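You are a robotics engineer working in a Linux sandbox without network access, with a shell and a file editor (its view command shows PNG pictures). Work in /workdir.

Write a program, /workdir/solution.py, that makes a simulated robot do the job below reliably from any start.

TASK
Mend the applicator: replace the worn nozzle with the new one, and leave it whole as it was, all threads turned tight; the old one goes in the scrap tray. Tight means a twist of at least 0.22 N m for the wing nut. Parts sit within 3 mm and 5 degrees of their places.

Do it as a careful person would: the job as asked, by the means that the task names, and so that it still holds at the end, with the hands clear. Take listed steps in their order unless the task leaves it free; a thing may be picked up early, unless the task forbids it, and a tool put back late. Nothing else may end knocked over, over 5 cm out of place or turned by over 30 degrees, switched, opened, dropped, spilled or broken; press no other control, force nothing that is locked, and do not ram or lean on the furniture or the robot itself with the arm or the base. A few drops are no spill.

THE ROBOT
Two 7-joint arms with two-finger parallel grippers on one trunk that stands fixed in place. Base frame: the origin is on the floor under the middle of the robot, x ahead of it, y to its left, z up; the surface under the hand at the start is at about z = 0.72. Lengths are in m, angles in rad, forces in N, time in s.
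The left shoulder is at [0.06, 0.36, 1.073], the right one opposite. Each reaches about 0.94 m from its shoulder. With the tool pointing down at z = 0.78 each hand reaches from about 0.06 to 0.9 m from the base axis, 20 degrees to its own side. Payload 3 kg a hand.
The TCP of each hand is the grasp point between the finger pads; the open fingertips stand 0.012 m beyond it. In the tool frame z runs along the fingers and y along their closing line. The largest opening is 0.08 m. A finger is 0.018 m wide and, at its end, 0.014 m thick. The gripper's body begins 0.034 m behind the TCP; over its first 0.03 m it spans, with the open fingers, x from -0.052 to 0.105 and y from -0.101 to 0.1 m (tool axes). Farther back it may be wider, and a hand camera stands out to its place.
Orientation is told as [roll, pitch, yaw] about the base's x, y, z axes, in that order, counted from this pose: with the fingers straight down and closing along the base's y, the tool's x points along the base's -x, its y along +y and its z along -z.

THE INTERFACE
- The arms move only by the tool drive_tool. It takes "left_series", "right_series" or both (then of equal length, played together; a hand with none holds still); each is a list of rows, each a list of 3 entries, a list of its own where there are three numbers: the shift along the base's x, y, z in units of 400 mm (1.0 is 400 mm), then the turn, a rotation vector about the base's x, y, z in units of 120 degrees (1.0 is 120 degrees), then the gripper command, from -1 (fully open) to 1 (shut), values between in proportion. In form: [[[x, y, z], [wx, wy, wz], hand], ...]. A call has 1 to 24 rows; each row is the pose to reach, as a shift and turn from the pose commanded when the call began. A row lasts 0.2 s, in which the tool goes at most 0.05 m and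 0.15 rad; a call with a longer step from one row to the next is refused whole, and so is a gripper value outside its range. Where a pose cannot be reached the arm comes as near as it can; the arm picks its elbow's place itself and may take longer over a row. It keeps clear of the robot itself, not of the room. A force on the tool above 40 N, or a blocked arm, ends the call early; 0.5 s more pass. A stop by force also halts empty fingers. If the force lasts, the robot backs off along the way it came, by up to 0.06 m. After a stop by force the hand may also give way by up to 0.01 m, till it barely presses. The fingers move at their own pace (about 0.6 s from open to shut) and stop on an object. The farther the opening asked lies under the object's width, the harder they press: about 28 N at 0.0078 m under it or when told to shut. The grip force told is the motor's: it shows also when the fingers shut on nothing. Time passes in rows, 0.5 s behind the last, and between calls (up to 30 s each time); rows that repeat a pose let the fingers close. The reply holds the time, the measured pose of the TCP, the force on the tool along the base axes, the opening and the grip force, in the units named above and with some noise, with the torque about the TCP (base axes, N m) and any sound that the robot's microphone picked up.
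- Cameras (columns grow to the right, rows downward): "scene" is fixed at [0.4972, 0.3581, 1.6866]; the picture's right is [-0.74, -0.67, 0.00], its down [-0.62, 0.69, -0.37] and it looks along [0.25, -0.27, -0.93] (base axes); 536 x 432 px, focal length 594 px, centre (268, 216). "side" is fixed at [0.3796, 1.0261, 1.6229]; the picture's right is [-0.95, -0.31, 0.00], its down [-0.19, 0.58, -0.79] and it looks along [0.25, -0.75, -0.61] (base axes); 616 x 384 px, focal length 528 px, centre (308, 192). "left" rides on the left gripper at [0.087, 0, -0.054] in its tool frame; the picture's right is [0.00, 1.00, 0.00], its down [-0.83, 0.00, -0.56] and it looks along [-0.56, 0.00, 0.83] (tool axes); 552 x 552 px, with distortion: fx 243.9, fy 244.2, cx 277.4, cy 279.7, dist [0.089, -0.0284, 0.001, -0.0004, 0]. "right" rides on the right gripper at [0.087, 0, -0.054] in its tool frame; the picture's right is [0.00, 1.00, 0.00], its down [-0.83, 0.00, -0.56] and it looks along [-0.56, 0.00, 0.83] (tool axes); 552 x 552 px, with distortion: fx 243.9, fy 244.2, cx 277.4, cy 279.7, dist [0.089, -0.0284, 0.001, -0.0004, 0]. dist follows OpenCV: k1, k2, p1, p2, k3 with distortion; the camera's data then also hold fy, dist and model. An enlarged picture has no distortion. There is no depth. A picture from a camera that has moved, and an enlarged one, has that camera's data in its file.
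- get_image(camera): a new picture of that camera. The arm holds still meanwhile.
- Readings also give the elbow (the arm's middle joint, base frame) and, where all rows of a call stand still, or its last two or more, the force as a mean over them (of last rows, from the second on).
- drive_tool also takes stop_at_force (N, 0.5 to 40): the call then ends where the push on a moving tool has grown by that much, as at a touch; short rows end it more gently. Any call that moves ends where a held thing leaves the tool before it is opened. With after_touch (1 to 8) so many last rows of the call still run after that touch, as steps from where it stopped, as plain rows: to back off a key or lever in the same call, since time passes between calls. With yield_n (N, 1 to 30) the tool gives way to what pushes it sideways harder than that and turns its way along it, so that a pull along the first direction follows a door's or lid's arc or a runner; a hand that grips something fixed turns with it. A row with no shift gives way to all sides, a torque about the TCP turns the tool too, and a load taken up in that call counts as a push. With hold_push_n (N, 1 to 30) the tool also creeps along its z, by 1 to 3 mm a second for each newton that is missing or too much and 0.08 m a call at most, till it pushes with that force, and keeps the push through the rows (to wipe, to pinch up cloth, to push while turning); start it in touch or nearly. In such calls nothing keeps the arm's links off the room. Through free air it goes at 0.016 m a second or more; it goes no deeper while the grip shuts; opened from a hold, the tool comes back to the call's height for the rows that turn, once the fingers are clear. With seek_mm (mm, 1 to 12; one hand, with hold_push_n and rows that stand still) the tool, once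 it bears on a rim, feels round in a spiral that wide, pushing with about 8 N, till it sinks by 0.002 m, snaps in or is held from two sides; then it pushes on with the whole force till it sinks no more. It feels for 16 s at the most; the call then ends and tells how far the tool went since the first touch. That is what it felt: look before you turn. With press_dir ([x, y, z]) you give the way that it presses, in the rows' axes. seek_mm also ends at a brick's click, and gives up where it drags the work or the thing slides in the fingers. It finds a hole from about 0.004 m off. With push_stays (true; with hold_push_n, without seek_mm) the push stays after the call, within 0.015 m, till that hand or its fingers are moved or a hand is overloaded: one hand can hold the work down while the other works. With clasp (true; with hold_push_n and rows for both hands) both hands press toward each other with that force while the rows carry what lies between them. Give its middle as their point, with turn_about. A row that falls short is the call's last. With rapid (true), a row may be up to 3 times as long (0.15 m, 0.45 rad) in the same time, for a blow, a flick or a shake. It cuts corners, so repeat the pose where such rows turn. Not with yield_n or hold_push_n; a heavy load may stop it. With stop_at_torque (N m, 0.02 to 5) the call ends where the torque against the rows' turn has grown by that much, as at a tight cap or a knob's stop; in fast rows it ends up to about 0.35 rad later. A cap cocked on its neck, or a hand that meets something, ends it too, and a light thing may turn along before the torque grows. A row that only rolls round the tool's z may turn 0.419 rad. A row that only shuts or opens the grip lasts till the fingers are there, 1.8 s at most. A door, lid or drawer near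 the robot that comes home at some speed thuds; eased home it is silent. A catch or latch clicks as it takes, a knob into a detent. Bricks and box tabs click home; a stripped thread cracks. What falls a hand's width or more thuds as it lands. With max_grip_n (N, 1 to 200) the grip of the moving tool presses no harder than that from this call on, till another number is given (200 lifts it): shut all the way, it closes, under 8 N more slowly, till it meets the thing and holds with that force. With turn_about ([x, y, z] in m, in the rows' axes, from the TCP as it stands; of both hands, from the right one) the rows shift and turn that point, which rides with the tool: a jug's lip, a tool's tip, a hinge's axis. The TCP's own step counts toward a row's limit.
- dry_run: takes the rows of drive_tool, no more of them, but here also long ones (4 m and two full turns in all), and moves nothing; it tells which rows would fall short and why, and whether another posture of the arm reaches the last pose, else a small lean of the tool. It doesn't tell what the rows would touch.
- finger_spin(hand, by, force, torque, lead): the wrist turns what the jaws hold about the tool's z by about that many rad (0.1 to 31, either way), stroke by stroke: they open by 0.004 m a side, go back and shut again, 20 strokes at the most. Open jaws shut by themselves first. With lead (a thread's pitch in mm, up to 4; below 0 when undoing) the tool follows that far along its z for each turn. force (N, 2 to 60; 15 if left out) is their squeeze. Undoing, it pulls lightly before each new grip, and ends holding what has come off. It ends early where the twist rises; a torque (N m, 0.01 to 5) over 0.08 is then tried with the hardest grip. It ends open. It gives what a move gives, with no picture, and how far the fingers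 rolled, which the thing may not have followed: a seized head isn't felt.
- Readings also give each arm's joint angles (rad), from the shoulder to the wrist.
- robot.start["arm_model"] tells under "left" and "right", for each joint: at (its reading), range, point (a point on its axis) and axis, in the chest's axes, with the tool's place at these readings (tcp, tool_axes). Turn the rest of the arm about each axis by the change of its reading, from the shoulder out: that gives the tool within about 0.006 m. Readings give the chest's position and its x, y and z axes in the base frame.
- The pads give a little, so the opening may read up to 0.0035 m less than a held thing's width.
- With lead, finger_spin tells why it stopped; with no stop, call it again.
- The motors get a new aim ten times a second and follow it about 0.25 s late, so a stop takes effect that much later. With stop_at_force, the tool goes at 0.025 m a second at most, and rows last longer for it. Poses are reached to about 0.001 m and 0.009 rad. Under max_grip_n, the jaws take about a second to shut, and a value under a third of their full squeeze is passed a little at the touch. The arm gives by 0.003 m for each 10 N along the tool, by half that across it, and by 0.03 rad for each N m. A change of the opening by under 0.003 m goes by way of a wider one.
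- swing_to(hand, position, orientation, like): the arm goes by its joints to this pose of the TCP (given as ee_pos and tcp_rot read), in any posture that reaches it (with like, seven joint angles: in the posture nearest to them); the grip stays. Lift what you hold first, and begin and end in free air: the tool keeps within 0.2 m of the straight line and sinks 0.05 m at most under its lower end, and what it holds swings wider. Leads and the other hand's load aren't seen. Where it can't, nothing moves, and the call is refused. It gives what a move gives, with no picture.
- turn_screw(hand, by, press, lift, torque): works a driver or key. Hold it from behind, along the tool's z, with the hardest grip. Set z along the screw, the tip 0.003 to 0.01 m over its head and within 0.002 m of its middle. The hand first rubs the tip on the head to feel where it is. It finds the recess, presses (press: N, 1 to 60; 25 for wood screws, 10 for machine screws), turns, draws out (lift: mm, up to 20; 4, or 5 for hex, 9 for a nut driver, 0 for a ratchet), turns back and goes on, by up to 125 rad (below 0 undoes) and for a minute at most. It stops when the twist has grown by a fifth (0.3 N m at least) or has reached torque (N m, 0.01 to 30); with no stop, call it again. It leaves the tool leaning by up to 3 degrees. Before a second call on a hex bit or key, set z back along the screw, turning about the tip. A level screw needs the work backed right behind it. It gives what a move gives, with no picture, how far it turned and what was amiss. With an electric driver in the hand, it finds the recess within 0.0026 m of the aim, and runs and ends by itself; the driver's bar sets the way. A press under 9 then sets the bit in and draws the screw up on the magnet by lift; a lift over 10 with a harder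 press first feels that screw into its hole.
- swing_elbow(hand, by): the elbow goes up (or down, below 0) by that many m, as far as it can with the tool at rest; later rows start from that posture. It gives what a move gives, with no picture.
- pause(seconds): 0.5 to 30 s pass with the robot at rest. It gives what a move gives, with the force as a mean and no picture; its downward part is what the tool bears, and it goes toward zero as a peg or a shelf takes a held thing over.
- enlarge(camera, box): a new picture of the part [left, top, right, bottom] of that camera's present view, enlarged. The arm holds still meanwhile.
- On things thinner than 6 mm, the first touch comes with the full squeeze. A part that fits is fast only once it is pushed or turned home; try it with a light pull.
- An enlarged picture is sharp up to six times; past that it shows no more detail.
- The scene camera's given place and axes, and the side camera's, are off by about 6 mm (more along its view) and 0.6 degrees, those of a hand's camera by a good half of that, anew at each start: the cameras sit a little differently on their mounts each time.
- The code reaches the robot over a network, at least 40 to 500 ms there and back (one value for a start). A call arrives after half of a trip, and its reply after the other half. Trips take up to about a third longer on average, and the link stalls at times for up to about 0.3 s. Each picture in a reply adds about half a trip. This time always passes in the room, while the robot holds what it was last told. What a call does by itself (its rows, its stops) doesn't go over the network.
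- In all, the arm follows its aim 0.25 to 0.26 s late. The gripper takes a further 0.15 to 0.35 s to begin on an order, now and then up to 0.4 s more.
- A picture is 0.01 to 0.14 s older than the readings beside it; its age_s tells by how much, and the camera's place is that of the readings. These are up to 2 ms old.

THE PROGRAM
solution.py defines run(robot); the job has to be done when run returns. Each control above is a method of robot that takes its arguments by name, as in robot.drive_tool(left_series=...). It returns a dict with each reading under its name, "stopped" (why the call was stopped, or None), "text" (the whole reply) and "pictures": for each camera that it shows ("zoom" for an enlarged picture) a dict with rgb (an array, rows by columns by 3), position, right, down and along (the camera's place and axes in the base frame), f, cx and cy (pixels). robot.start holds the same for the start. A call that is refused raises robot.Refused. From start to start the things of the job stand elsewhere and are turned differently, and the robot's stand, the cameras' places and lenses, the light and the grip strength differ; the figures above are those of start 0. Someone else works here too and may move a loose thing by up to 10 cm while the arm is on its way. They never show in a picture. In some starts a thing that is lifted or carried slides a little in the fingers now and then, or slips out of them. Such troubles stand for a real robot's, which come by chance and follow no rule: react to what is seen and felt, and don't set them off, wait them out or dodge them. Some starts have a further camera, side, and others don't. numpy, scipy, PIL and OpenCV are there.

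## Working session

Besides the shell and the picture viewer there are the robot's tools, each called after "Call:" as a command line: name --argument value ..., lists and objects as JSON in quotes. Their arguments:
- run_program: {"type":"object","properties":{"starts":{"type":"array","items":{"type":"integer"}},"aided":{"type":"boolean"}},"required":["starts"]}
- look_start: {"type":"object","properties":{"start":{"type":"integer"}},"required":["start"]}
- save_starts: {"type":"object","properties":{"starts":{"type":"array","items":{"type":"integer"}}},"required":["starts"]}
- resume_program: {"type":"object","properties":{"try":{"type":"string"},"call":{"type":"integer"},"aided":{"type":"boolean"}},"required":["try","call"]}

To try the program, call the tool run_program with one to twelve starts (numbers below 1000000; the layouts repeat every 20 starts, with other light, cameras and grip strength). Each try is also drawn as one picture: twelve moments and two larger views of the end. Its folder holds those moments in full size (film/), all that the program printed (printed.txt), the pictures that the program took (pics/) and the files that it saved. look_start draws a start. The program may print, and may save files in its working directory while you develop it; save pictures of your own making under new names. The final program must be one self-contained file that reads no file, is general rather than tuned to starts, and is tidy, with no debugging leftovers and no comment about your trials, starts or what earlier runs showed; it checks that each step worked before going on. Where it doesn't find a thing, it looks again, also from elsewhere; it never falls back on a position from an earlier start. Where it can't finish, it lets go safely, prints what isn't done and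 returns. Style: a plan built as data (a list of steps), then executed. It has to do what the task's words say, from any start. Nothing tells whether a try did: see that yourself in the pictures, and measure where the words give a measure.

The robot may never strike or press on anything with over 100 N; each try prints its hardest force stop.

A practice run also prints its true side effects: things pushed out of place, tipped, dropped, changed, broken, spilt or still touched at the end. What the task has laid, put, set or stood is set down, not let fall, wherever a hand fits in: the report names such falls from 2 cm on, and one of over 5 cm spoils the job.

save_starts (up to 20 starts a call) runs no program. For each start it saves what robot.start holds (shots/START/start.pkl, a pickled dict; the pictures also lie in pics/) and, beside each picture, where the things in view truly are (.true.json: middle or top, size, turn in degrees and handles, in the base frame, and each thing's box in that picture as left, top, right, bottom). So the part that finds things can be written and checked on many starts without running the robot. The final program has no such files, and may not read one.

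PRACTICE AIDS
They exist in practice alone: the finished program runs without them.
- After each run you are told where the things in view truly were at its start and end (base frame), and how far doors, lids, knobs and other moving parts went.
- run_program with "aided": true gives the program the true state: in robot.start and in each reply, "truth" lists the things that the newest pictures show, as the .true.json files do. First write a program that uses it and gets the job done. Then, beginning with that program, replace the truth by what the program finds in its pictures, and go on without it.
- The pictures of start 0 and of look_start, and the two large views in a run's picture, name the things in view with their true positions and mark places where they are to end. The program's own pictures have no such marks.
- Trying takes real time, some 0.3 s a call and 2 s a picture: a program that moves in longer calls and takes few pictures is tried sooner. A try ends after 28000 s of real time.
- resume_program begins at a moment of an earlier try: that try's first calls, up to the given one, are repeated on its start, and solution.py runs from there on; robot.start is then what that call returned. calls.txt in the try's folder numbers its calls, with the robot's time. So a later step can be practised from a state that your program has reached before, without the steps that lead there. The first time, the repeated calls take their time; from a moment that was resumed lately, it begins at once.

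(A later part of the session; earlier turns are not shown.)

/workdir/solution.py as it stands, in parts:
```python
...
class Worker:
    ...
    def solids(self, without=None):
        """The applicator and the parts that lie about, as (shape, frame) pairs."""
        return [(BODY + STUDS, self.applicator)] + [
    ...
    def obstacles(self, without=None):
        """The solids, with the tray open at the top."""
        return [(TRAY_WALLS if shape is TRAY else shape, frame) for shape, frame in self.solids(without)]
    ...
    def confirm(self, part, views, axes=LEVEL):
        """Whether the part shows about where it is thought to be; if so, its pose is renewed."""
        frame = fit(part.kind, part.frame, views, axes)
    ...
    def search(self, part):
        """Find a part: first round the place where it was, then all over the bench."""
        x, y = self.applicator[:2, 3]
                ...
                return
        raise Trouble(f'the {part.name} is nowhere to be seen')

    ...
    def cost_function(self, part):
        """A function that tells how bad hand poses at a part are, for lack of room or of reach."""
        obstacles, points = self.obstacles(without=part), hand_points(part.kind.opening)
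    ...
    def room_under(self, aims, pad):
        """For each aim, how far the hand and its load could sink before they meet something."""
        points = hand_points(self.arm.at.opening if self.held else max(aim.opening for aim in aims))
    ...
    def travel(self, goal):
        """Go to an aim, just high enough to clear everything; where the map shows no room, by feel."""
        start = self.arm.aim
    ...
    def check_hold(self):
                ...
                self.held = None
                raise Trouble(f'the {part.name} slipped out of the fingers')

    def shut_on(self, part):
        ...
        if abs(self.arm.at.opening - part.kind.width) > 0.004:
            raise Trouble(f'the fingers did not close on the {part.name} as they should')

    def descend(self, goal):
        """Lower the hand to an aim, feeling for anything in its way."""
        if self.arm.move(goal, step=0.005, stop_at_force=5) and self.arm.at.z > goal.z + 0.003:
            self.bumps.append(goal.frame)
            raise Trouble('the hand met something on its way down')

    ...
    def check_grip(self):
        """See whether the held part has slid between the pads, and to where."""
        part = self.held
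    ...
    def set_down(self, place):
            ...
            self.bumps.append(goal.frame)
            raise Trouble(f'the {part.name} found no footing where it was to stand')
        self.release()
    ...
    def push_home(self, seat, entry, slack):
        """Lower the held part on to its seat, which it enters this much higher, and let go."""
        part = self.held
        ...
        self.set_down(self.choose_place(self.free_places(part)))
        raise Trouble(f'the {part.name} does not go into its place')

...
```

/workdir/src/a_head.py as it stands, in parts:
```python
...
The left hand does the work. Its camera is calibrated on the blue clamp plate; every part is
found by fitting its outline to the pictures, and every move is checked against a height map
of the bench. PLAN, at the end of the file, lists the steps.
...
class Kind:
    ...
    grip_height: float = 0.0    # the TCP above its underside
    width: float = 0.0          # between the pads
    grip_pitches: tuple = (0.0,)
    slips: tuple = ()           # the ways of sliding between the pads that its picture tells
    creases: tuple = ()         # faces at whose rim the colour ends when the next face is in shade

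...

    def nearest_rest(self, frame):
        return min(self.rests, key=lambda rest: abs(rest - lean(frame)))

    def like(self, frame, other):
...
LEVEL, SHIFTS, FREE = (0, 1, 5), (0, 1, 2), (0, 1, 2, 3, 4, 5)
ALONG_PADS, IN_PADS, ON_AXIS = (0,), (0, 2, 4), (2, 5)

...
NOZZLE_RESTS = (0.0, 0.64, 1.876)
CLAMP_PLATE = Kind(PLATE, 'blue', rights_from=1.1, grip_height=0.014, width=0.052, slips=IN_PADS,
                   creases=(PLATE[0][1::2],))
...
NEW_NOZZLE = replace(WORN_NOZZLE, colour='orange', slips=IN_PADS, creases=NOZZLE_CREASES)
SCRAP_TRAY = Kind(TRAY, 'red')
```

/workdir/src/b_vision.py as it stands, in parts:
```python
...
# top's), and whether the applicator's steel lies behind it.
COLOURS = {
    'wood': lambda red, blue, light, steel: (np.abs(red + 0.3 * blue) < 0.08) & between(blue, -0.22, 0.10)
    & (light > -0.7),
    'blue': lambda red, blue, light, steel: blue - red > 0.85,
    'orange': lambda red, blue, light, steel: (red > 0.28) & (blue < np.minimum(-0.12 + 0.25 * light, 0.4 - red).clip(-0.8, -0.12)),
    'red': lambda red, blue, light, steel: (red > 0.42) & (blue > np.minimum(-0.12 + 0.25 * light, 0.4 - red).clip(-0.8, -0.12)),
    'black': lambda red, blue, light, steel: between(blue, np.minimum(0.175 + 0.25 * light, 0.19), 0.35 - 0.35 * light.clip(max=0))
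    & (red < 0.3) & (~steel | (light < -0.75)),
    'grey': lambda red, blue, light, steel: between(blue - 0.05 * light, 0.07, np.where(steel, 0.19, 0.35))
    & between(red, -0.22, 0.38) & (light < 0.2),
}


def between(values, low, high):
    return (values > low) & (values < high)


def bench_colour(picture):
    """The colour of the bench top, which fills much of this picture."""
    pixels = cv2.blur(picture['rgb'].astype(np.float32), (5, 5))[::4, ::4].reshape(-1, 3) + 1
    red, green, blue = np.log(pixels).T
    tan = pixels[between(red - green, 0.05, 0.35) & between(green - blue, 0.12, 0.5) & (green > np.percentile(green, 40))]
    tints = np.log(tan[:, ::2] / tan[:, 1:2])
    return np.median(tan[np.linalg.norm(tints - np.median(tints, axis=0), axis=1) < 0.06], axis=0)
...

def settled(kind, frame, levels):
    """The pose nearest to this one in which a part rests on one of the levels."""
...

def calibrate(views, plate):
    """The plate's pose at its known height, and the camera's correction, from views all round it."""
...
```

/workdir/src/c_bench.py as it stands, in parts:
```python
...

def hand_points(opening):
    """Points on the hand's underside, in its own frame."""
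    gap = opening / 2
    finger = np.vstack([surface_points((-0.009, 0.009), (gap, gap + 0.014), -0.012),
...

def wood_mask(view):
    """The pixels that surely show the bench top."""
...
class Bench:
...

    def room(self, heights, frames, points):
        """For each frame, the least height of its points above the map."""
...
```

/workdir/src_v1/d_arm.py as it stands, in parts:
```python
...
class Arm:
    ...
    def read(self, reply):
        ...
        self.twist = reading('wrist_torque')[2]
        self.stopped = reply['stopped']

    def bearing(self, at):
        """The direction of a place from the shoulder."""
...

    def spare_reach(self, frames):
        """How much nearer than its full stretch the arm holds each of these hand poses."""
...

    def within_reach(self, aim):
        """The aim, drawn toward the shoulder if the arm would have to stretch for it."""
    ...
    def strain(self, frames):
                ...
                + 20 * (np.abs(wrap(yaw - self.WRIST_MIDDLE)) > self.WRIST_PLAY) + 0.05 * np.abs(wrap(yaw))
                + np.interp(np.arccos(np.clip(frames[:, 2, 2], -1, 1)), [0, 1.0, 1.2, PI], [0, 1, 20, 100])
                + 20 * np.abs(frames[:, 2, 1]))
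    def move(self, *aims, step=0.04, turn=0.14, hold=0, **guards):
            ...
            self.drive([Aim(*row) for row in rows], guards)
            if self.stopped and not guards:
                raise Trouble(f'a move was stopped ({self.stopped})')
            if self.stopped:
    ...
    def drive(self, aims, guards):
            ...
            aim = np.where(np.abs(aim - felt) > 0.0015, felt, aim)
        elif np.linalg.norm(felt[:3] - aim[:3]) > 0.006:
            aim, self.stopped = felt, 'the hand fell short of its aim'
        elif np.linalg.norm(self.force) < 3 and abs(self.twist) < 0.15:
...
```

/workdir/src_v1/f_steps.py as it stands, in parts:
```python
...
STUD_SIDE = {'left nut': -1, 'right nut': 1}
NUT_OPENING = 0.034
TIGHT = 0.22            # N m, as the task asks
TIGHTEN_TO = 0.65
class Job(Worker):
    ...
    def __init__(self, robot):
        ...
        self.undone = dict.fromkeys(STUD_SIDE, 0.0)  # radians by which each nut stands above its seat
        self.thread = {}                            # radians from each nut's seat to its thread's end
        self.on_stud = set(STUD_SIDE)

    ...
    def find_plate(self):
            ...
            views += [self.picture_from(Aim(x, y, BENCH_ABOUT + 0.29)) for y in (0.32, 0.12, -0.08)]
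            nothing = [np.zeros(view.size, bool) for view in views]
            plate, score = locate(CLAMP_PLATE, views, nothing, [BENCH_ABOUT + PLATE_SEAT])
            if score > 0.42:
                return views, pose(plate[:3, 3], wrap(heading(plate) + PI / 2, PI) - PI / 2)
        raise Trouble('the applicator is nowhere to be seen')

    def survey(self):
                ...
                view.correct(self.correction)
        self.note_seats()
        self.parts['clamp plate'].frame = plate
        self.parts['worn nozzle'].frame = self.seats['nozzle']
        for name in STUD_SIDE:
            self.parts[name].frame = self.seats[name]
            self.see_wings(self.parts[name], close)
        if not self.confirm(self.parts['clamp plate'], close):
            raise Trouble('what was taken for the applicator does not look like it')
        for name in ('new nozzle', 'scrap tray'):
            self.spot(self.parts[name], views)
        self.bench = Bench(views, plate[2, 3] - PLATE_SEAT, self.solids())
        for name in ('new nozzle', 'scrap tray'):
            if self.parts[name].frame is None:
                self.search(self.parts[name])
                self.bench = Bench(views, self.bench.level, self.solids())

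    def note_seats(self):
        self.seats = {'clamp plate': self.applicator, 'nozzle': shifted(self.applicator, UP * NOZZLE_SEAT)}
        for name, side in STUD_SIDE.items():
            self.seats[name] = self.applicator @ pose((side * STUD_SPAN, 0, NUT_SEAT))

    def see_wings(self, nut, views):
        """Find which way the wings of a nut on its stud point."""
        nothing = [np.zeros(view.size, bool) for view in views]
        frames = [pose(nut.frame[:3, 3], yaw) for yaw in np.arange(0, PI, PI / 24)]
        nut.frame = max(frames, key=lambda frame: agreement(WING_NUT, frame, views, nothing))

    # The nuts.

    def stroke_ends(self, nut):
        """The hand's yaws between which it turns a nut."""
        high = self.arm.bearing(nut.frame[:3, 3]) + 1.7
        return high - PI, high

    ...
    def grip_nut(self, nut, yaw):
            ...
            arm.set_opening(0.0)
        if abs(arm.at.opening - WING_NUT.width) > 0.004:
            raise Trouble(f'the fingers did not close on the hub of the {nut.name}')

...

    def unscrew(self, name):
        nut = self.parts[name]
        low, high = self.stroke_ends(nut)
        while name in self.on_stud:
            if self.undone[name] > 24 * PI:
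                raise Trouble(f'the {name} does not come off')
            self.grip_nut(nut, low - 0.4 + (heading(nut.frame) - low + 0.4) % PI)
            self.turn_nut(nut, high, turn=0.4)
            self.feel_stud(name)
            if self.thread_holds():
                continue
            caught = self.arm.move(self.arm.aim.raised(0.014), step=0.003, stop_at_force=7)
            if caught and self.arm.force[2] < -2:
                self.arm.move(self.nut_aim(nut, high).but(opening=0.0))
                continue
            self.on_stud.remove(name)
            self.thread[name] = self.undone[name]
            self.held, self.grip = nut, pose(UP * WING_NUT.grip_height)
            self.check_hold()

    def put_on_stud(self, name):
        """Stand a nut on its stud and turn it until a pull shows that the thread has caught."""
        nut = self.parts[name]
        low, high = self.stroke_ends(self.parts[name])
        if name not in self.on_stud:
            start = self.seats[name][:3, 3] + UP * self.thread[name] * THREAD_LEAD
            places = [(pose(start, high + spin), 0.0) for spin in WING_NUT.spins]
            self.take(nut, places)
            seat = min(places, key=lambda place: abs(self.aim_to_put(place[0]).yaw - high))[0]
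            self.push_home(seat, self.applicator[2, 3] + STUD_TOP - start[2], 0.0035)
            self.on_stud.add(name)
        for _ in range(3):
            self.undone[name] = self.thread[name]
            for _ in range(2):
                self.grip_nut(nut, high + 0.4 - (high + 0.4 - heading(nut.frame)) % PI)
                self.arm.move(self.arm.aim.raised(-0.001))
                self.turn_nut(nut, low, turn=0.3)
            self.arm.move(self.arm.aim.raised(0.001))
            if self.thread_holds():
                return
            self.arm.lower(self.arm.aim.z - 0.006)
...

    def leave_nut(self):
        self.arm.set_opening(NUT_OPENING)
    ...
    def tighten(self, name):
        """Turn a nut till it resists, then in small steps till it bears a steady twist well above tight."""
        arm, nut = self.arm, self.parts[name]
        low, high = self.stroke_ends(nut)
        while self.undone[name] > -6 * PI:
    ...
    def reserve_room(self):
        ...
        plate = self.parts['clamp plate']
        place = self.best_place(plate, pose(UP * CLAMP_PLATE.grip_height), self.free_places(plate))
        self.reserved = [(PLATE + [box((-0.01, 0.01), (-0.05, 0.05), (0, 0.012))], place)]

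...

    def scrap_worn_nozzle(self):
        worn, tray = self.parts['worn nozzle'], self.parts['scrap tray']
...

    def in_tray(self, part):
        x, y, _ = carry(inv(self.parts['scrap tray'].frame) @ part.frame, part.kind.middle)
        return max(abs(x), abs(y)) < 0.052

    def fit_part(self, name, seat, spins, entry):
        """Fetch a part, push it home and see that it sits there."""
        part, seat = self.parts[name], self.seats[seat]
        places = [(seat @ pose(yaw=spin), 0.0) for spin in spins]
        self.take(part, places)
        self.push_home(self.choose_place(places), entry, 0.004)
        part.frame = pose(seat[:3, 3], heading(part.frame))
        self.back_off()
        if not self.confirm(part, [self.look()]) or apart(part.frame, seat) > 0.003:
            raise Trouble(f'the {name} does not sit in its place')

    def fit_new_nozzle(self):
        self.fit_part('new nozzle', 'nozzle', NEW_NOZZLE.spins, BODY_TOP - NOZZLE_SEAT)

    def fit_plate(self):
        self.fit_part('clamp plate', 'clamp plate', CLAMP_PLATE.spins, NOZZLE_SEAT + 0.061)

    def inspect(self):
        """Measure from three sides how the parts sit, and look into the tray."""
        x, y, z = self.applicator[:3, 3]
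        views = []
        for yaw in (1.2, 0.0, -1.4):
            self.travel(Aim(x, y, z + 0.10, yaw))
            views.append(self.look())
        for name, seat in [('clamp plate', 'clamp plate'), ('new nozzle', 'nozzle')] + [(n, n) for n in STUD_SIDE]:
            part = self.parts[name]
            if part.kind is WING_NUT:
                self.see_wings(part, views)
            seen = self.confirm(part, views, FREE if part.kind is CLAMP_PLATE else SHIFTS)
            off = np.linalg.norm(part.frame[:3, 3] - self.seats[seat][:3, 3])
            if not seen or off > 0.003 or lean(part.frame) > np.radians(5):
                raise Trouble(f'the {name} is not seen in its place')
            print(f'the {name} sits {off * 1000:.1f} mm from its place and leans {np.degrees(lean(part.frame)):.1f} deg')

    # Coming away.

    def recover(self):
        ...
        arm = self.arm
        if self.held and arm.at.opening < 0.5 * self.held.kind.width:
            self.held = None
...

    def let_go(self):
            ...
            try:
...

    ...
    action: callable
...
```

View /workdir/start0/pics/000_scene.png

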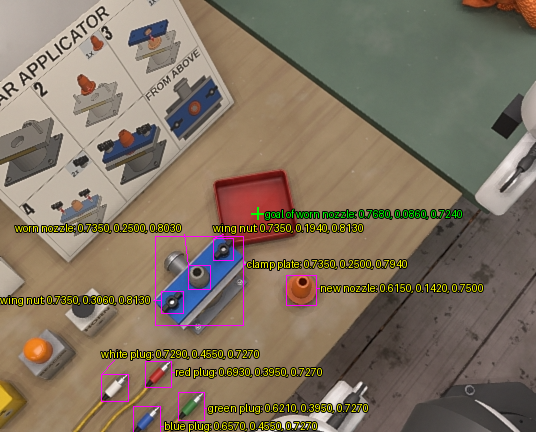

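```bash
cd /workdir && for r in 015_start1 015_start11 017_start4 017_start5 017_start12 017_start19; do echo "## $r"; grep -n -m1 -B7 -A5 "left the\|slipped" runs/$r/log.txt | cut -c1-330; done
```

```text
## 015_start1
212-[144 342s] check_hold     
213-[145 343s]   drive 1  [0.7341, 0.2484, 0.8639] [-0.003, 0.0, -0.789] F [0.7, -0.2, -0.7] T -0.01 w 0.0494 
214-[146 346s]   drive 12 {'stop_at_force': 5} [0.7349, 0.2483, 0.8063] [-0.002, 0.0, -0.791] F [0.3, -0.5, -0.4] T 0.02 w 0.0494 
215-[147 348s]   drive 1  [0.735, 0.2486, 0.8062] [-0.003, 0.0, -0.789] F [0.2, -0.1, 0.3] T 0.02 w 0.0314 
216-[148 350s]   drive 7 {'stop_at_force': 12} [0.7355, 0.2481, 0.8361] [-0.003, 0.0, -0.791] F [0.0, -0.1, -0.9] T 0.03 w 0.0314 
217-[148 350s] check_hold  worn nozzle at [0.7355 0.2481 0.8337] yaw -90.3 lean 0.2 | err [ 0.5 -0.9 -0.3] true yaw -90.0 tilt 0   
218-[148 350s] take  worn nozzle at [0.7355 0.2481 0.8337] yaw -90.3 lean 0.2 | err [ 0.5 -0.9 -0.3] true yaw -90.0 tilt 0  inhand [ -0.   -0.  -32.9] 
219:[149 353s]   drive 12  [0.7214, -0.0166, 0.8054] [0.003, 0.009, -1.046] F [-0.4, 0.0, -0.7] T 0.0 w 0.0 ['stopped in row 12 (left hand): the held thing left the tool; the commanded pose is now the measured one']
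220-[150 354s]   drive 1  [0.7215, -0.0166, 0.8065] [0.003, 0.007, -1.046] F [-0.2, 0.0, -0.3] T -0.02 w 0.0339 
221-[151 357s]   drive 9 {'stop_at_force': 15} [0.7213, -0.016, 0.8454] [0.003, 0.007, -1.046] F [-0.7, 0.0, 0.8] T -0.01 w 0.0339 
222-[152 362s]   drive 19  [0.7354, 0.2468, 0.8918] [0.0, 0.002, 0.78] F [1.7, -0.5, 0.6] T 0.01 w 0.0495 
223-[152 362s] check_hold     
224-[153 363s]   drive 1  [0.7353, 0.2478, 0.8918] [0.0, 0.0, 0.78] F [-0.2, 0.1, 0.4] T -0.02 w 0.0495 
## 015_start11
254-[170 408s]   drive 4  [0.737, 0.1474, 0.8463] [0.002, 0.129, -0.81] F [0.6, -0.4, 4.0] T 0.01 w 0.0235 ['stopped in row 3 (left hand): the force on the tool passed its limit at 40 N (the readings are from after the stop); the commanded pose is now the mea']
255-[171 411s]   drive 9 {'stop_at_force': 15} [0.737, 0.1472, 0.8836] [0.0, 0.129, -0.81] F [1.1, -0.7, 0.1] T 0.01 w 0.0232 
256-[171 411s] take  new nozzle at [0.8199 0.1029 0.7805] yaw -3.4 lean 0.1 | err [ 86.9 -48.1 -68.5] true yaw 32.0 tilt 9  inhand [  3.6   0.  -33.9] 
257-[172 413s]   drive 5  [0.7423, 0.142, 0.8433] [0.01, 0.111, -0.811] F [5.8, -7.7, 33.6] T 0.03 w 0.0234 
258-[172 413s] ===== let go
259-[173 415s]   drive 9 {'stop_at_force': 15} [0.735, 0.1502, 0.8616] [-0.002, 0.133, -0.81] F [0.2, -0.3, -0.6] T -0.01 w 0.0234 
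260-[173 415s] ===== put down what is held
261:[174 418s]   drive 15  [0.7445, 0.1999, 0.8601] [0.0, 0.133, -0.317] F [-0.2, 1.3, 0.6] T 0.05 w 0.0001 ['stopped in row 8 (left hand): the held thing left the tool; the commanded pose is now the measured one']
262-[175 419s]   drive 18 {'stop_at_force': 4} [0.7441, 0.1985, 0.8572] [-0.003, 0.133, -0.319] F [0.6, 0.1, 0.9] T 0.0 w 0.0001 ["stopped in row 3 (left hand): the force on the tool changed by as much as was asked; the commanded pose now lies on the row's line, as far along as th"]
263-[176 420s]   drive 1  [0.7441, 0.1985, 0.8572] [-0.003, 0.133, -0.319] F [-0.2, 0.4, 0.7] T -0.03 w 0.017 
264-[176 420s] release  new nozzle at [0.8199 0.1029 0.7805] yaw -3.4 lean 0.1 | err [ 67.9 -88.1 -33.5] true yaw 60.0 tilt 35   
265-[176 420s] ===== withdraw the hand
266-[177 423s]   drive 10  [0.5112, 0.3102, 1.0224] [0.0, 0.0, -0.007] F [1.0, 0.2, -0.8] T 0.01 w 0.08 
## 017_start4
339-[219 482s]   drive 1  [0.6114, -0.0298, 0.7943] [0.0, 0.0, -0.777] F [0.1, -0.2, -0.4] T -0.02 w 0.0345 
340-[220 485s]   drive 12 {'stop_at_force': 5} [0.6107, -0.0304, 0.7401] [0.002, 0.0, -0.777] F [-0.3, 0.1, 0.5] T 0.0 w 0.0345 
341-[221 486s]   drive 1  [0.6105, -0.0303, 0.7393] [0.0, 0.002, -0.777] F [-0.1, 0.3, 0.9] T 0.02 w 0.0174 
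342-[222 486s] picture
343-[223 488s]   drive 7 {'stop_at_force': 12} [0.6105, -0.0304, 0.7699] [0.0, 0.002, -0.777] F [0.0, -0.1, -0.1] T 0.01 w 0.0174 
344-[223 488s] check_hold  right nut at [ 0.6105 -0.0304  0.7634] yaw -44.5 lean 0.1 | err [ 0.5 -0.4 -0.6] true yaw -45.0 tilt 0   
345-[223 488s] take  right nut at [ 0.6105 -0.0304  0.7634] yaw -44.5 lean 0.1 | err [ 0.5 -0.4 -0.6] true yaw -45.0 tilt 0  inhand [  0.   -0.  -19.3] 
346:[224 492s]   drive 21  [0.6927, 0.084, 0.8287] [-0.002, 0.0, 0.456] F [-0.8, -0.3, 0.0] T 0.04 w 0.0 ['stopped in row 15 (left hand): the held thing left the tool; the commanded pose is now the measured one']
347-[225 493s]   drive 1  [0.6928, 0.0845, 0.8291] [-0.002, 0.0, 0.456] F [0.8, -0.2, 0.1] T -0.01 w 0.034 
348-[226 495s]   drive 9 {'stop_at_force': 15} [0.6926, 0.0848, 0.8688] [-0.002, 0.0, 0.456] F [0.5, 1.0, -0.4] T 0.02 w 0.034 
349-[227 499s]   drive 14  [0.6103, -0.0308, 0.8247] [0.0, 0.005, -0.777] F [0.5, 0.5, 1.3] T -0.01 w 0.034 
350-[227 499s] check_hold     
351-[228 499s] picture
## 017_start5
188-[130 310s] check_hold     
189-[131 310s] picture
190-[131 310s] confirm True clamp plate at [0.7353 0.2004 0.7941] yaw -90.0 lean 0.0 | err [0.3 0.4 0.1] true yaw -90.0 tilt 0 agree 0.99  
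191-[132 310s]   drive 1  [0.7352, 0.1991, 0.8576] [-0.002, 0.002, -1.567] F [0.9, -0.3, 0.3] T -0.03 w 0.0702 
192-[133 313s]   drive 12 {'stop_at_force': 5} [0.7361, 0.2007, 0.8025] [0.004, -0.003, -1.567] F [0.2, -0.1, -0.1] T 0.0 w 0.0702 
193-[134 315s]   drive 1  [0.736, 0.2006, 0.8025] [0.002, -0.003, -1.569] F [0.8, 0.2, 0.1] T 0.02 w 0.0519 
194-[135 315s] picture
195:[136 318s]   drive 7 {'stop_at_force': 12} [0.7353, 0.2011, 0.8332] [0.004, -0.003, -1.569] F [0.4, 0.5, 0.4] T 0.0 w 0.0269 ['stopped in row 7 (left hand): the held thing left the tool; the commanded pose is now the measured one']
196-[136 318s] check_hold  clamp plate at [0.7353 0.2011 0.8248] yaw -89.9 lean 0.3 | err [ 0.3  1.1 30.8] true yaw -90.0 tilt 0   
197-[136 318s] take TROUBLE the clamp plate does not come up
198-[137 319s]   drive 9 {'stop_at_force': 15} [0.7353, 0.2008, 0.8482] [0.004, -0.003, -1.569] F [0.3, 0.1, 0.1] T 0.01 w 0.0001 ['stopped in row 5 (left hand): the held thing left the tool; the commanded pose is now the measured one']
199-[137 319s] take  clamp plate at [0.7353 0.2011 0.8248] yaw -89.9 lean 0.3 | err [ 0.3  1.1 30.8] true yaw -90.0 tilt 0  inhand [ -0.   -0.  -14.4] 
200-[138 325s]   drive 23  [0.759, 0.0215, 0.7598] [-0.002, 0.0, -0.787] F [-0.2, 0.0, 0.0] T -0.01 w 0.0001 
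## 017_start12
93-[69 197s] turn_nut False left nut at [0.735  0.2559 0.8211] yaw 88.7 lean 0.0 | err [-0.  -0.1  0.1] true yaw 67.0 tilt 0   [0.735  0.2559]
94-[70 199s]   drive 3  [0.7346, 0.2559, 0.8309] [0.002, 0.0, 1.545] F [0.9, 1.2, 0.0] T -0.02 w 0.0164 
95-[71 201s]   drive 5 {'stop_at_force': 7} [0.7346, 0.2559, 0.8444] [0.002, 0.0, 1.545] F [-0.6, -0.3, -0.3] T -0.01 w 0.0164 
96-[71 201s] check_hold  left nut at [0.7346 0.2559 0.8382] yaw 88.5 lean 0.1 | err [-0.4 -0.1  0.2] true yaw 67.0 tilt 0   
97-[71 201s] ===== put the left nut aside
98-[71 201s] take  left nut at [0.7346 0.2559 0.8382] yaw 88.5 lean 0.1 | err [-0.4 -0.1  0.2] true yaw 67.0 tilt 0  inhand [  0.   0. -19.] 
99-[72 206s]   drive 17  [0.6204, 0.2605, 0.7641] [-0.002, 0.003, 0.007] F [-0.8, -0.3, 0.1] T 0.02 w 0.0 
100:[72 206s] check_hold TROUBLE the left nut slipped out of the fingers
101-[73 207s]   drive 1  [0.6204, 0.2604, 0.7642] [-0.002, 0.003, -0.002] F [0.4, -0.2, 0.9] T 0.03 w 0.0339 
102-[74 210s]   drive 9 {'stop_at_force': 15} [0.6204, 0.2602, 0.8047] [-0.002, 0.003, -0.002] F [0.6, 0.4, 0.1] T -0.02 w 0.0339 
103-[75 213s]   drive 4  [0.6196, 0.2605, 0.8189] [-0.002, 0.002, 0.007] F [0.9, -0.6, 0.1] T -0.01 w 0.0348 
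104-[75 213s] check_hold     
105-[76 213s] picture
## 017_start19
278-[182 413s]   drive 1  [0.7088, 0.0609, 0.8094] [-0.002, 0.0, -1.073] F [-1.5, 0.5, 0.0] T 0.02 w 0.0492 
279-[183 416s]   drive 12 {'stop_at_force': 5} [0.7089, 0.0614, 0.7535] [-0.002, 0.002, -1.073] F [0.3, 0.0, 0.3] T -0.02 w 0.0492 
280-[184 418s]   drive 1  [0.7089, 0.0614, 0.7535] [-0.002, 0.002, -1.073] F [0.8, -1.0, 0.0] T 0.01 w 0.0313 
281-[185 418s] picture
282-[186 420s]   drive 7 {'stop_at_force': 12} [0.7085, 0.0608, 0.7836] [-0.002, 0.0, -1.073] F [-0.7, 0.8, -0.1] T -0.01 w 0.0313 
283-[186 420s] check_hold  new nozzle at [0.7085 0.0608 0.7806] yaw -2.9 lean 0.1 | err [-0.5  0.8 -0.4] true yaw -42.0 tilt 0   
284-[186 420s] take  new nozzle at [0.7085 0.0608 0.7806] yaw -2.9 lean 0.1 | err [-0.5  0.8 -0.4] true yaw -42.0 tilt 0  inhand [ -0.   -0.  -33.5] 
285:[187 422s]   drive 19  [0.7135, 0.0786, 0.8507] [0.002, -0.004, -1.035] F [-1.0, 0.5, 1.2] T -0.01 w 0.0 ['stopped in row 8 (left hand): the held thing left the tool; the commanded pose is now the measured one']
286-[188 424s]   drive 1  [0.7129, 0.0774, 0.8492] [0.0, -0.002, -1.035] F [0.6, 0.0, 0.2] T -0.01 w 0.034 
287-[189 426s]   drive 9 {'stop_at_force': 15} [0.7129, 0.0773, 0.8894] [0.0, -0.002, -1.035] F [0.3, 0.4, 0.6] T 0.01 w 0.034 
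288-[190 429s]   drive 10  [0.7079, 0.0601, 0.8383] [-0.004, 0.0, -0.316] F [-0.9, 0.7, 0.3] T 0.0 w 0.0498 
289-[190 429s] check_hold     
290-[191 429s] picture
```

```bash
cd /workdir && python - <<'EOF'
from ed import *
# --- head
sub(A,"""    width: float = 0.0          # between the pads
    grip_pitches: tuple = (0.0,)
""","""    grip_pitches: tuple = (0.0,)
    grip_shifts: tuple = (0.0,)     # where along its x it can be gripped if need be
""")
span(A,"CLAMP_PLATE = Kind(","SCRAP_TRAY =","""CLAMP_PLATE = Kind(PLATE, 'blue', rights_from=1.1, grip_height=0.014, grip_shifts=(0.0, -0.03, 0.03, -0.058, 0.058),
                   slips=IN_PADS, creases=(PLATE[0][1::2],))
WING_NUT = Kind(NUT, 'black', (0.0, PI / 2, PI), grip_height=0.019, slips=ON_AXIS)
WORN_NOZZLE = Kind(NOZZLE, 'grey', NOZZLE_RESTS, period=PI / 12, grip_height=0.034, grip_pitches=NOZZLE_PITCHES)
NEW_NOZZLE = replace(WORN_NOZZLE, colour='orange', slips=ACROSS_PADS, creases=NOZZLE_CREASES)
""")
sub(A,"ALONG_PADS, IN_PADS, ON_AXIS = (0,), (0, 2, 4), (2, 5)","ALONG_PADS, ACROSS_PADS, IN_PADS, ON_AXIS = (0,), (0, 2), (0, 2, 4), (2, 5)")
sub(A,"""    def nearest_rest(self, frame):
        return min(self.rests, key=lambda rest: abs(rest - lean(frame)))
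""","""    def settled(self, frame, level):
        \"\"\"The pose nearest to this one in which it rests on a level.\"\"\"
        rest = min(self.rests, key=lambda rest: abs(rest - lean(frame)))
        return self.resting(tilted(frame, rest), self.centre(frame)[:2], level)
""")
# --- vision
span(B,"COLOURS = {","def bench_colour",'''COLOURS = {
    'wood': lambda red, blue, light, steel:
        (np.abs(red + 0.3 * blue) < 0.08) & between(blue, -0.22, 0.10) & (light > -0.7),
    'blue': lambda red, blue, light, steel: blue - red > 0.85,
    'orange': lambda red, blue, light, steel: (red > 0.28) & yellowish(red, blue, light),
    'red': lambda red, blue, light, steel: (red > 0.42) & ~yellowish(red, blue, light),
    'black': lambda red, blue, light, steel:
        between(blue, np.minimum(0.185 + 0.25 * light, 0.19), 0.35 - 0.35 * light.clip(max=0))
        & (red < 0.3) & (~steel | (light < -0.75)),
    'grey': lambda red, blue, light, steel:
        between(blue - 0.05 * light, 0.07, np.where(steel, 0.19, 0.35)) & between(red, -0.22, 0.38) & (light < 0.2),
}


def between(values, low, high):
    return (values > low) & (values < high)


def yellowish(red, blue, light):
    return blue < np.minimum(-0.12 + 0.25 * light, 0.4 - red).clip(-0.8, -0.12)


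''')
span(B,"def settled(kind","def calibrate",'''def locate(kind, views, solids, level, centres, fallen):
    """(agreement, pose) pairs, best first, for a part near one of the centres.

    A part that has not fallen stands upright on the level; a fallen one may lie anyhow and on anything.
    """
    def scored(frames, doubt=0.0):
        return best_first((agreement(kind, frame, views, solids) - doubt, frame) for frame in frames)

    frames = [frame for centre in centres for frame in guesses(kind, views, centre, kind.rests if fallen else (0.0,))]
    if not fallen:
        return scored(fit(kind, frame, views) for _, frame in scored(kind.settled(f, level) for f in frames)[:3])
    loose = scored(fit(kind, frame, views, FREE) for _, frame in scored(frames)[:12])
    loose = scored((fit(kind, fit(kind, frame, views, FREE), views, FREE) for _, frame in loose[:5]), 0.035)
    return best_first(loose + scored(fit(kind, kind.settled(frame, level), views) for _, frame in loose) + scored(
        (fit(kind, kind.settled(frame, kind.bottom(frame)), views, (0, 1, 2, 5)) for _, frame in loose), 0.02))


def best_first(pairs):
    return sorted(pairs, key=lambda pair: -pair[0])


''')
# --- bench: grips
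sub(C,"def wood_mask(view):",'''class Grip(NamedTuple):
    frame: np.ndarray   # the hand's pose in the part's frame
    width: float        # of the part between the pads
    opening: float      # of the fingers on their way down
    extra: float        # a cost for being askew or off the middle


def grips_at(kind, hands):
    """The Grips for these hand poses in a part's frame, as far as the part fits between the fingers."""
    for hand in hands:
        x, y, z = carry(inv(hand), kind.points).T
        pinched, passed = y[(np.abs(x) < 0.009) & (z > -0.0105)], y[(np.abs(x) < 0.014) & (z > -0.014)]
        if len(pinched) < 8 or z.max() > 0.032:
            continue
        middle = (pinched.min() + pinched.max()) / 2
        opening = 2 * np.abs(passed - middle).max() + 0.017
        line = np.abs(hand[:3, 1])
        skew = np.arccos(min(line.max() if kind.period == PI else max(line[2], np.hypot(*line[:2])), 1))
        if opening < 0.086:
            yield Grip(hand @ pose((0, middle, 0)), np.ptp(pinched), min(opening, 0.08),
                       4 * skew + 25 * abs(hand[0, 3]) + 100 * max(z.min() + 0.008, 0))


def usual_grips(kind):
    """The ways to hold an upright part so that its pose in the hand is well known."""
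    return list(grips_at(kind, [pose(UP * kind.grip_height, spin, pitch)
                                for spin in kind.spins for pitch in kind.grip_pitches]))


def makeshift_grips(kind, frame):
    """Ways to get hold of a part in any pose, the fingers closing on a level line."""
    x, y, _ = tilt_axis(frame)
    hands = [pose(carry(frame, (shift, 0, kind.grip_height)), np.arctan2(y, x) + yaw, pitch)
             for shift in kind.grip_shifts for yaw in np.arange(16) * PI / 8
             for pitch in np.radians([-34, -24, -12, 0, 12, 24, 35, 44, 52])]
    points = hand_points(0.0)
    lacks = [max(kind.bottom(frame) + 0.002 - carry(hand, points)[:, 2].min(), 0) for hand in hands]
    return list(grips_at(kind, [inv(frame) @ shifted(hand, UP * lack) for hand, lack in zip(hands, lacks)]))


def wood_mask(view):''')
# --- arm
sub(D,"""        self.stopped = reply['stopped']
""","""        self.stopped = reply['stopped']
        self.emptied = 'left the tool' in (self.stopped or '')
""")
span(D,"    def spare_reach(","    def within_reach",'''    def wrists(self, frames):
        """Where the wrist is for each of these hand poses: behind the hand, and aside toward the shoulder."""
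        axes = frames[:, :3, 2]
        behind = frames[:, :3, 3] + 0.207 * axes
        aside = np.cross(axes, np.cross(self.shoulder - behind, axes))
        return behind + 0.088 * aside / (np.linalg.norm(aside, axis=1, keepdims=True) + 1e-9)

    def spare_reach(self, frames):
        """How much nearer than its full stretch the arm holds each of these hand poses."""
        return self.REACH - np.linalg.norm(self.wrists(frames) - self.shoulder, axis=1)

''')
sub(D,"[0, 1.0, 1.2, PI], [0, 1, 20, 100]","[0, 1.1, 1.25, PI], [0, 1.1, 20, 100]")
sub(D,"""            if self.stopped and not guards:
""","""            if self.emptied or self.stopped and not guards:
""")
sub(D,"""        elif np.linalg.norm(felt[:3] - aim[:3]) > 0.006:
""","""        elif np.linalg.norm(felt[:3] - aim[:3]) > 0.006 or np.abs(felt - aim)[3:6].max() > 0.15:
""")
EOF
cat > src/e_job.py <<'EOF'


# ---------------------------------------------------------------- looking

SURE = 0.72         # least agreement of outline and colour for a part to count as seen


class Watcher:
    """What the left hand knows of the bench, how it gets about and how it looks for things."""

    def __init__(self, robot):
        self.robot = robot
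        self.arm = Arm(robot, 'left')
        self.mount = inv(self.arm.at.frame) @ camera_frame(robot.start['pictures']['left'])
        self.correction = np.eye(4)
        self.wood = self.applicator = self.bench = None
        self.parts = {}
        self.held = self.grip = None    # the part in the hand, and the hand's pose in its frame
        self.width = 0.0                # the opening at which it was gripped
        self.firm = False               # whether its pose in the hand is well known
        self.bumps = []                 # hand poses that met something unforeseen or were out of reach

    # What is where.

    @property
    def level(self):
        return self.applicator[2, 3] - PLATE_SEAT

    def solids(self, without=None):
        """The applicator and the parts that lie about, as (shape, frame) pairs."""
        return [(BODY + STUDS, self.applicator)] + [
            (part.kind.shape, part.frame) for part in self.parts.values()
            if part.frame is not None and not part.lost and part not in (without, self.held)]

    def obstacles(self, without=None):
        """The solids, with the tray open at the top."""
        return [(TRAY_WALLS if shape is TRAY else shape, frame) for shape, frame in self.solids(without)]

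    def in_the_way(self, part):
        """Whatever may hide a part."""
        held = [] if self.held in (None, part) else [(self.held.kind.shape, self.held.frame)]
        return self.obstacles(without=part) + held

    def review_hold(self):
        """Bring the held part's pose up to date. Returns what has gone wrong with it, if anything."""
        part, opening = self.held, self.arm.at.opening
        if not part:
            return None
        part.frame = self.arm.at.frame @ inv(self.grip)
        if self.arm.emptied or opening < (0.63 * self.width if self.firm else 0.003):
            self.held, part.lost = None, True
            return f'the {part.name} slipped out of the fingers'
        if self.firm and opening < self.width - 0.003:
            part.frame = shifted(part.frame, -0.02 * UP)
            self.grip, self.firm = inv(part.frame) @ self.arm.at.frame, False
            return f'the {part.name} has slid far down in the fingers'
        return None

    def check_hold(self):
        if mishap := self.review_hold():
            raise Trouble(mishap)

    # Getting about.

    def room_under(self, aims, pad):
        """For each aim, how far the hand and its load could sink before they meet something."""
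        points = hand_points(self.arm.at.opening if self.held else max(aim.opening for aim in aims))
        if self.held:
            points = np.vstack([points, carry(inv(self.grip), self.held.kind.points)])
        frames = np.array([aim.frame for aim in aims])
        return self.bench.room(self.bench.padded(self.obstacles(), pad), frames, points, self.arm.wrists(frames))

    def travel(self, goal):
        """Go to an aim, just high enough to clear everything; where the map shows no room, by feel."""
        start = self.arm.aim
        change = np.subtract(goal, start)
        count = int(max(np.linalg.norm(change[:2]) / 0.035, np.abs(change[3:6]).sum() / 0.13)) + 1
        line = [self.arm.within_reach(Aim(*(start + change * share))) for share in np.arange(1, count) / count]
        line = [start, *line, goal]
        if np.linalg.norm(change[:2]) > 0.006 or np.abs(change[3:6]).sum() > 0.1:
            margin = 0.012 if not self.held else 0.018 if self.firm else 0.035
            need = np.array([aim.z for aim in line]) + np.maximum(margin - self.room_under(line, 0.02), 0)
            need = ndimage.maximum_filter1d(need, 3)
            need = np.minimum(np.maximum.accumulate(need), np.maximum.accumulate(need[::-1])[::-1])
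            line = [aim.but(z=z) for aim, z in zip(line, need)]
            line.insert(1, line[0])
        lack = max(0.002 - self.room_under([goal], 0.005)[0], 0)
        line[-1] = goal.but(z=max(line[-1].z, goal.z + lack))
        try:
            for leg in (line, [goal.raised(lack)]) if self.held else (line + [goal.raised(lack)],):
                self.arm.move(*leg, step=0.018 if self.held else 0.045, hold=1)
                self.check_hold()
        except Trouble:
            if self.arm.stopped and not self.arm.emptied:
                self.bumps.append(goal.frame)
            raise
        if lack:
            self.descend(goal)

    def descend(self, goal):
        """Lower the hand to an aim, feeling for anything in its way."""
        touched = self.arm.move(goal, step=0.005, stop_at_force=5)
        self.check_hold()
        if touched and self.arm.at.z > goal.z + 0.003:
            self.bumps.append(goal.frame)
            raise Trouble('the hand met something on its way down')

    # Seeing.

    def look(self):
        picture = self.robot.get_image(camera='left')['pictures']['left']
        if self.wood is None:
            self.wood = bench_colour(picture)
        view = View(picture, self.mount, self.correction, self.arm.at.opening, self.wood)
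        if self.applicator is not None:
            self.mark_steel(view)
        return view

    def mark_steel(self, view):
        plate = self.parts['clamp plate']
        view.steel = view.draw(BODY + STUDS, self.applicator, grow=2)
        if not plate.lost and plate.frame[2, 3] > self.applicator[2, 3] - 0.01:
            view.steel &= ~view.draw(PLATE, plate.frame)

    def views_round(self, xy, height):
        """Pictures of a place from four sides, from this height above the bench or as low as there is room."""
        arm, views = self.arm, []
        yaws = arm.bearing(xy) + np.array([-2.8, -1.35, 0.1, 1.55])
        for yaw in yaws if arm.aim.yaw < yaws.mean() else yaws[::-1]:
            x, y = xy - 0.3 * (height - 0.07) * np.array([np.cos(yaw), np.sin(yaw)])
            aim = arm.within_reach(Aim(x, y, self.level + height, yaw, opening=0.0 if self.held else 0.08))
            self.travel(arm.within_reach(aim.raised(max(0.018 - self.room_under([aim], 0.02)[0], 0))))
            views.append(self.look())
        return views

    def confirm(self, part, views, axes=LEVEL):
        """Whether the part shows about where it is thought to be; if so, its pose is renewed."""
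        frame = fit(part.kind, part.frame, views, axes)
        seen = agreement(part.kind, frame, views, self.in_the_way(part)) > SURE
        if seen:
            part.frame = frame
        return seen

    def sightings(self, part, views, centres, fallen):
        """(agreement, pose) pairs for a part near these centres, best first; none where its twin is."""
        kind = part.kind
        twins = [kind.centre(frame) for shape, frame in self.solids(without=part) if shape is kind.shape]
        return [(score, frame) for score, frame in locate(kind, views, self.in_the_way(part), self.level, centres, fallen)
                if all(np.linalg.norm(kind.centre(frame) - twin) > 0.015 for twin in twins)]

    def likely_places(self, part, views):
        """Where these views show a part's colour in what should be empty space."""
        floor = self.level
        if part.frame is not None:
            ground = np.where(self.bench.ground > self.level + 0.03, self.bench.ground, self.level)
            floor = self.bench.lookup(self.bench.painted(ground, self.obstacles(without=part)), SPACE)
        return list(clumps(part.kind, views, self.in_the_way(part), SPACE[..., 2] > floor))

    def examine(self, part):
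        """Whether a part shows from close by about where it is thought to be, however it lies there."""
        kind, before = part.kind, part.frame
        part.lost = False
        centre = kind.centre(before)
        views = self.views_round(centre[:2], carry(before, kind.corners)[:, 2].max() - self.level + 0.05)
        found = self.sightings(part, views, [centre], kind is not SCRAP_TRAY)
        if found and found[0][0] > SURE:
            part.frame = kind.like(found[0][1], before)
        else:
            part.lost = True
        return not part.lost

    def search(self, part):
        """Find a part: first round the place where it was, then all over the bench."""
        kind, before = part.kind, part.frame
        x, y = self.applicator[:2, 3]
        places = [(x - 0.08, y - 0.17), (x - 0.08, y + 0.12), (x + 0.05, y - 0.28), (x + 0.06, y)]
        if before is not None:
            places.insert(0, kind.centre(before)[:2])
        views, tried = [], []
        for place in places:
            self.rise(0.19)
            part.frame, part.lost = before, True
            views += self.views_round(np.array(place), 0.19)
            for score, frame in self.sightings(part, views, self.likely_places(part, views), kind is not SCRAP_TRAY):
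                if score > 0.4 and all(np.linalg.norm(kind.centre(frame) - other) > 0.02 for other in tried):
                    tried.append(kind.centre(frame))
                    part.frame = frame if before is None else kind.like(frame, before)
                    if self.examine(part):
                        return
                    self.rise(0.19)
        part.frame = before
        raise Trouble(f'the {part.name} is nowhere to be seen')

    def rise(self, height):
        """Go straight up, if the hand is not that high above the bench."""
        aim = self.arm.aim
        if aim.z < self.level + height - 0.02:
            self.arm.move(self.arm.within_reach(aim.but(z=self.level + height)), step=0.018 if self.held else 0.04)
            self.check_hold()


# ---------------------------------------------------------------- fetching and putting

HOVER = 0.055       # the hand looks at a part from this far above its grip
CRAMPED = 7.0       # the cost from which the map shows no room for the hand
HOPELESS = 20.0


class Worker(Watcher):
    """Chooses grips and places, and moves parts with them. Places are (pose, extra cost) pairs."""

    def __init__(self, robot):
        super().__init__(robot)
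        self.reserved = []      # (shape, frame) pairs: room that is kept free for the plate

    # Choosing.

    def cost_function(self, part):
        """A function that tells how bad hand poses at a part are, for lack of room or of reach."""
        obstacles = self.obstacles(without=part)
        maps = [(self.bench.padded(obstacles, pad), weight) for pad, weight in ((0.0, 8), (0.005, 2), (0.015, 0.8))]

        def cost(frames, opening, rough=False):
            strain = self.arm.strain(frames)
            total = np.where(strain < 10, strain, 100)
            able = frames[strain < 10]
            points, wrists = hand_points(opening)[::7 if rough else 1], self.arm.wrists(able)
            for heights, weight in maps[:1] if rough else maps:
                room = self.bench.room(heights, able, points, wrists)
                total[strain < 10] += weight * np.interp(room, [-0.05, -0.004, 0.002], [2, 1, 0])
            for bump in self.bumps:
                total += 5 * ((np.abs(frames - bump)[:, :3, :3] < 0.35).all((1, 2))
                              & (np.abs(frames - bump)[:, :2, 3] < 0.02).all(1))
            return total
        return cost

    def best_move(self, part, grips, places, held=False):
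        """The (cost, grip, pose) that serves best for gripping a part and taking it to one of the places."""
        cost = self.cost_function(part)
        frames, extra = np.array([frame for frame, _ in places]), np.array([extra for _, extra in places])
        here = [0.0 if held else grip.extra + cost((part.frame @ grip.frame)[None], grip.opening)[0] for grip in grips]
        best = (np.inf, None, None)
        for first, grip in sorted(zip(here, grips), key=lambda pair: pair[0]):
            if first + extra.min() >= best[0]:
                break
            rough = first + extra + cost(frames @ grip.frame, grip.opening, rough=True)
            few = np.argsort(rough)[:300]
            few = few[rough[few] < best[0]]
            if len(few):
                totals = first + extra[few] + cost(frames[few] @ grip.frame, grip.opening)
                if totals.min() < best[0]:
                    best = (totals.min(), grip, frames[few[totals.argmin()]])
        return best

    def choose_place(self, places):
        """The best of the places for the held part."""
        grip = Grip(self.grip, self.width, min(self.arm.at.opening + 0.017, 0.08), 0.0)
        return self.best_move(self.held, [grip], places, held=True)[2]

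    def free_places(self, part, tilt=0.0, spacing=2, most=1500):
        """Bare spots where a part can be put out of the way, leaning by tilt."""
        bench, kind = self.bench, part.kind
        solids = self.solids(without=part) + ([] if kind is CLAMP_PLATE else self.reserved)
        room = bench.CELL * ndimage.distance_transform_edt(bench.painted(bench.ground, solids) < bench.level + 0.005)
        to_edge = bench.CELL * ndimage.distance_transform_edt(~bench.off)
        spots = bench.spots[::spacing, ::spacing].reshape(-1, 2)
        frames = np.array([shifted(np.eye(4), (*xy, bench.level)) for xy in spots[bench.lookup(room, spots) > 0.03]])
        frames = frames[self.arm.spare_reach(frames) > 0.012]
        frames = np.concatenate([frames @ pose(yaw=yaw) for yaw in np.arange(-PI, PI, PI / 4)])
        lying = kind.resting(tilted(part.frame, tilt), np.zeros(2), 0.0)
        lying = pose(yaw=-heading(lying)) @ lying
        corners = carry(lying, kind.corners)
        outline = surface_points(*zip(corners.min(0)[:2], corners.max(0)[:2]), 0, 0.02)
        placed = outline @ frames[:, :3, :3].transpose(0, 2, 1) + frames[:, None, :3, 3]
        spots = frames[:, :2, 3]
        extra = (np.interp(bench.lookup(room, placed).min(1), [0.005, 0.02, 0.045], [20, 2, 0])
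                 + np.interp(bench.lookup(to_edge, placed).min(1), [0.015, 0.035, 0.07], [20, 2, 0])
                 + 5 * np.linalg.norm(spots - part.frame[:2, 3], axis=1))
        for other in self.parts.values():
            if other is not part and other.kind in (SCRAP_TRAY, NEW_NOZZLE):
                extra += np.interp(np.linalg.norm(spots - other.frame[:2, 3], axis=1), [0.06, 0.13], [2, 0])
        frames = frames @ lying
        if tilt > kind.rights_from:
            bearing = self.arm.bearing(spots)
            extra += (1 + frames[:, 0, 2] * np.cos(bearing) + frames[:, 1, 2] * np.sin(bearing)
                      + np.interp(bench.lookup(room, spots), [0.04, 0.11], [2, 0]))
        return [(frames[i], extra[i]) for i in np.argsort(extra)[:most]]

    def better_places(self, part):
        """Places in the open for a part that lies or is held badly; the more upright, the better."""
        kind = part.kind
        tilts = [(share * kind.rights_from, share) for share in (0.0, 0.5, 1.0)]
        tilts += [(rest, 2.5 + 1.5 * rest) for rest in kind.rests[1:] if rest < lean(part.frame) + 0.4]
        return [(frame, extra + cost) for tilt, cost in tilts for frame, extra in self.free_places(part, tilt, 4, 600)]

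    # Doing.

    def take(self, part, places, unseen=False):
        """Get a part into a firm grip in which it can go to one of the places, rearranging it first if need be."""
        for _ in range(10):
            if self.held and self.firm:
                return
            if self.held:
                self.set_down(self.choose_place(self.better_places(part)))
            else:
                self.reach_for(part, places, unseen and not part.lost)
                unseen = False
        raise Trouble(f'the {part.name} cannot be got into a firm grip')

    def choose_grip(self, part, places):
        """A grip for a part, and whether it is one of the usual ones that lead straight to the places."""
        usual = (np.inf, None)
        if lean(part.frame) < 0.1:
            usual = self.best_move(part, usual_grips(part.kind), places)
        if usual[0] - min(extra for _, extra in places) < CRAMPED:
            return usual[1], True
        makeshift = self.best_move(part, makeshift_grips(part.kind, part.frame), self.better_places(part))
        if min(usual[0], makeshift[0]) > HOPELESS + 10:
            part.lost = True
            raise Trouble(f'the {part.name} lies where the hand cannot get at it')
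        return (usual[1], True) if usual[0] < makeshift[0] + 3 else (makeshift[1], False)

    def reach_for(self, part, places, unseen):
        """Go to a part and look. If it is as expected, grip and lift it; if not, find it again."""
        if part.lost:
            self.search(part)
        planned = part.frame
        grip, usual = self.choose_grip(part, places)
        self.travel(self.arm.aim_for(planned @ grip.frame, grip.opening).raised(HOVER))
        if not unseen:
            part.lost = not self.confirm(part, [self.look()])
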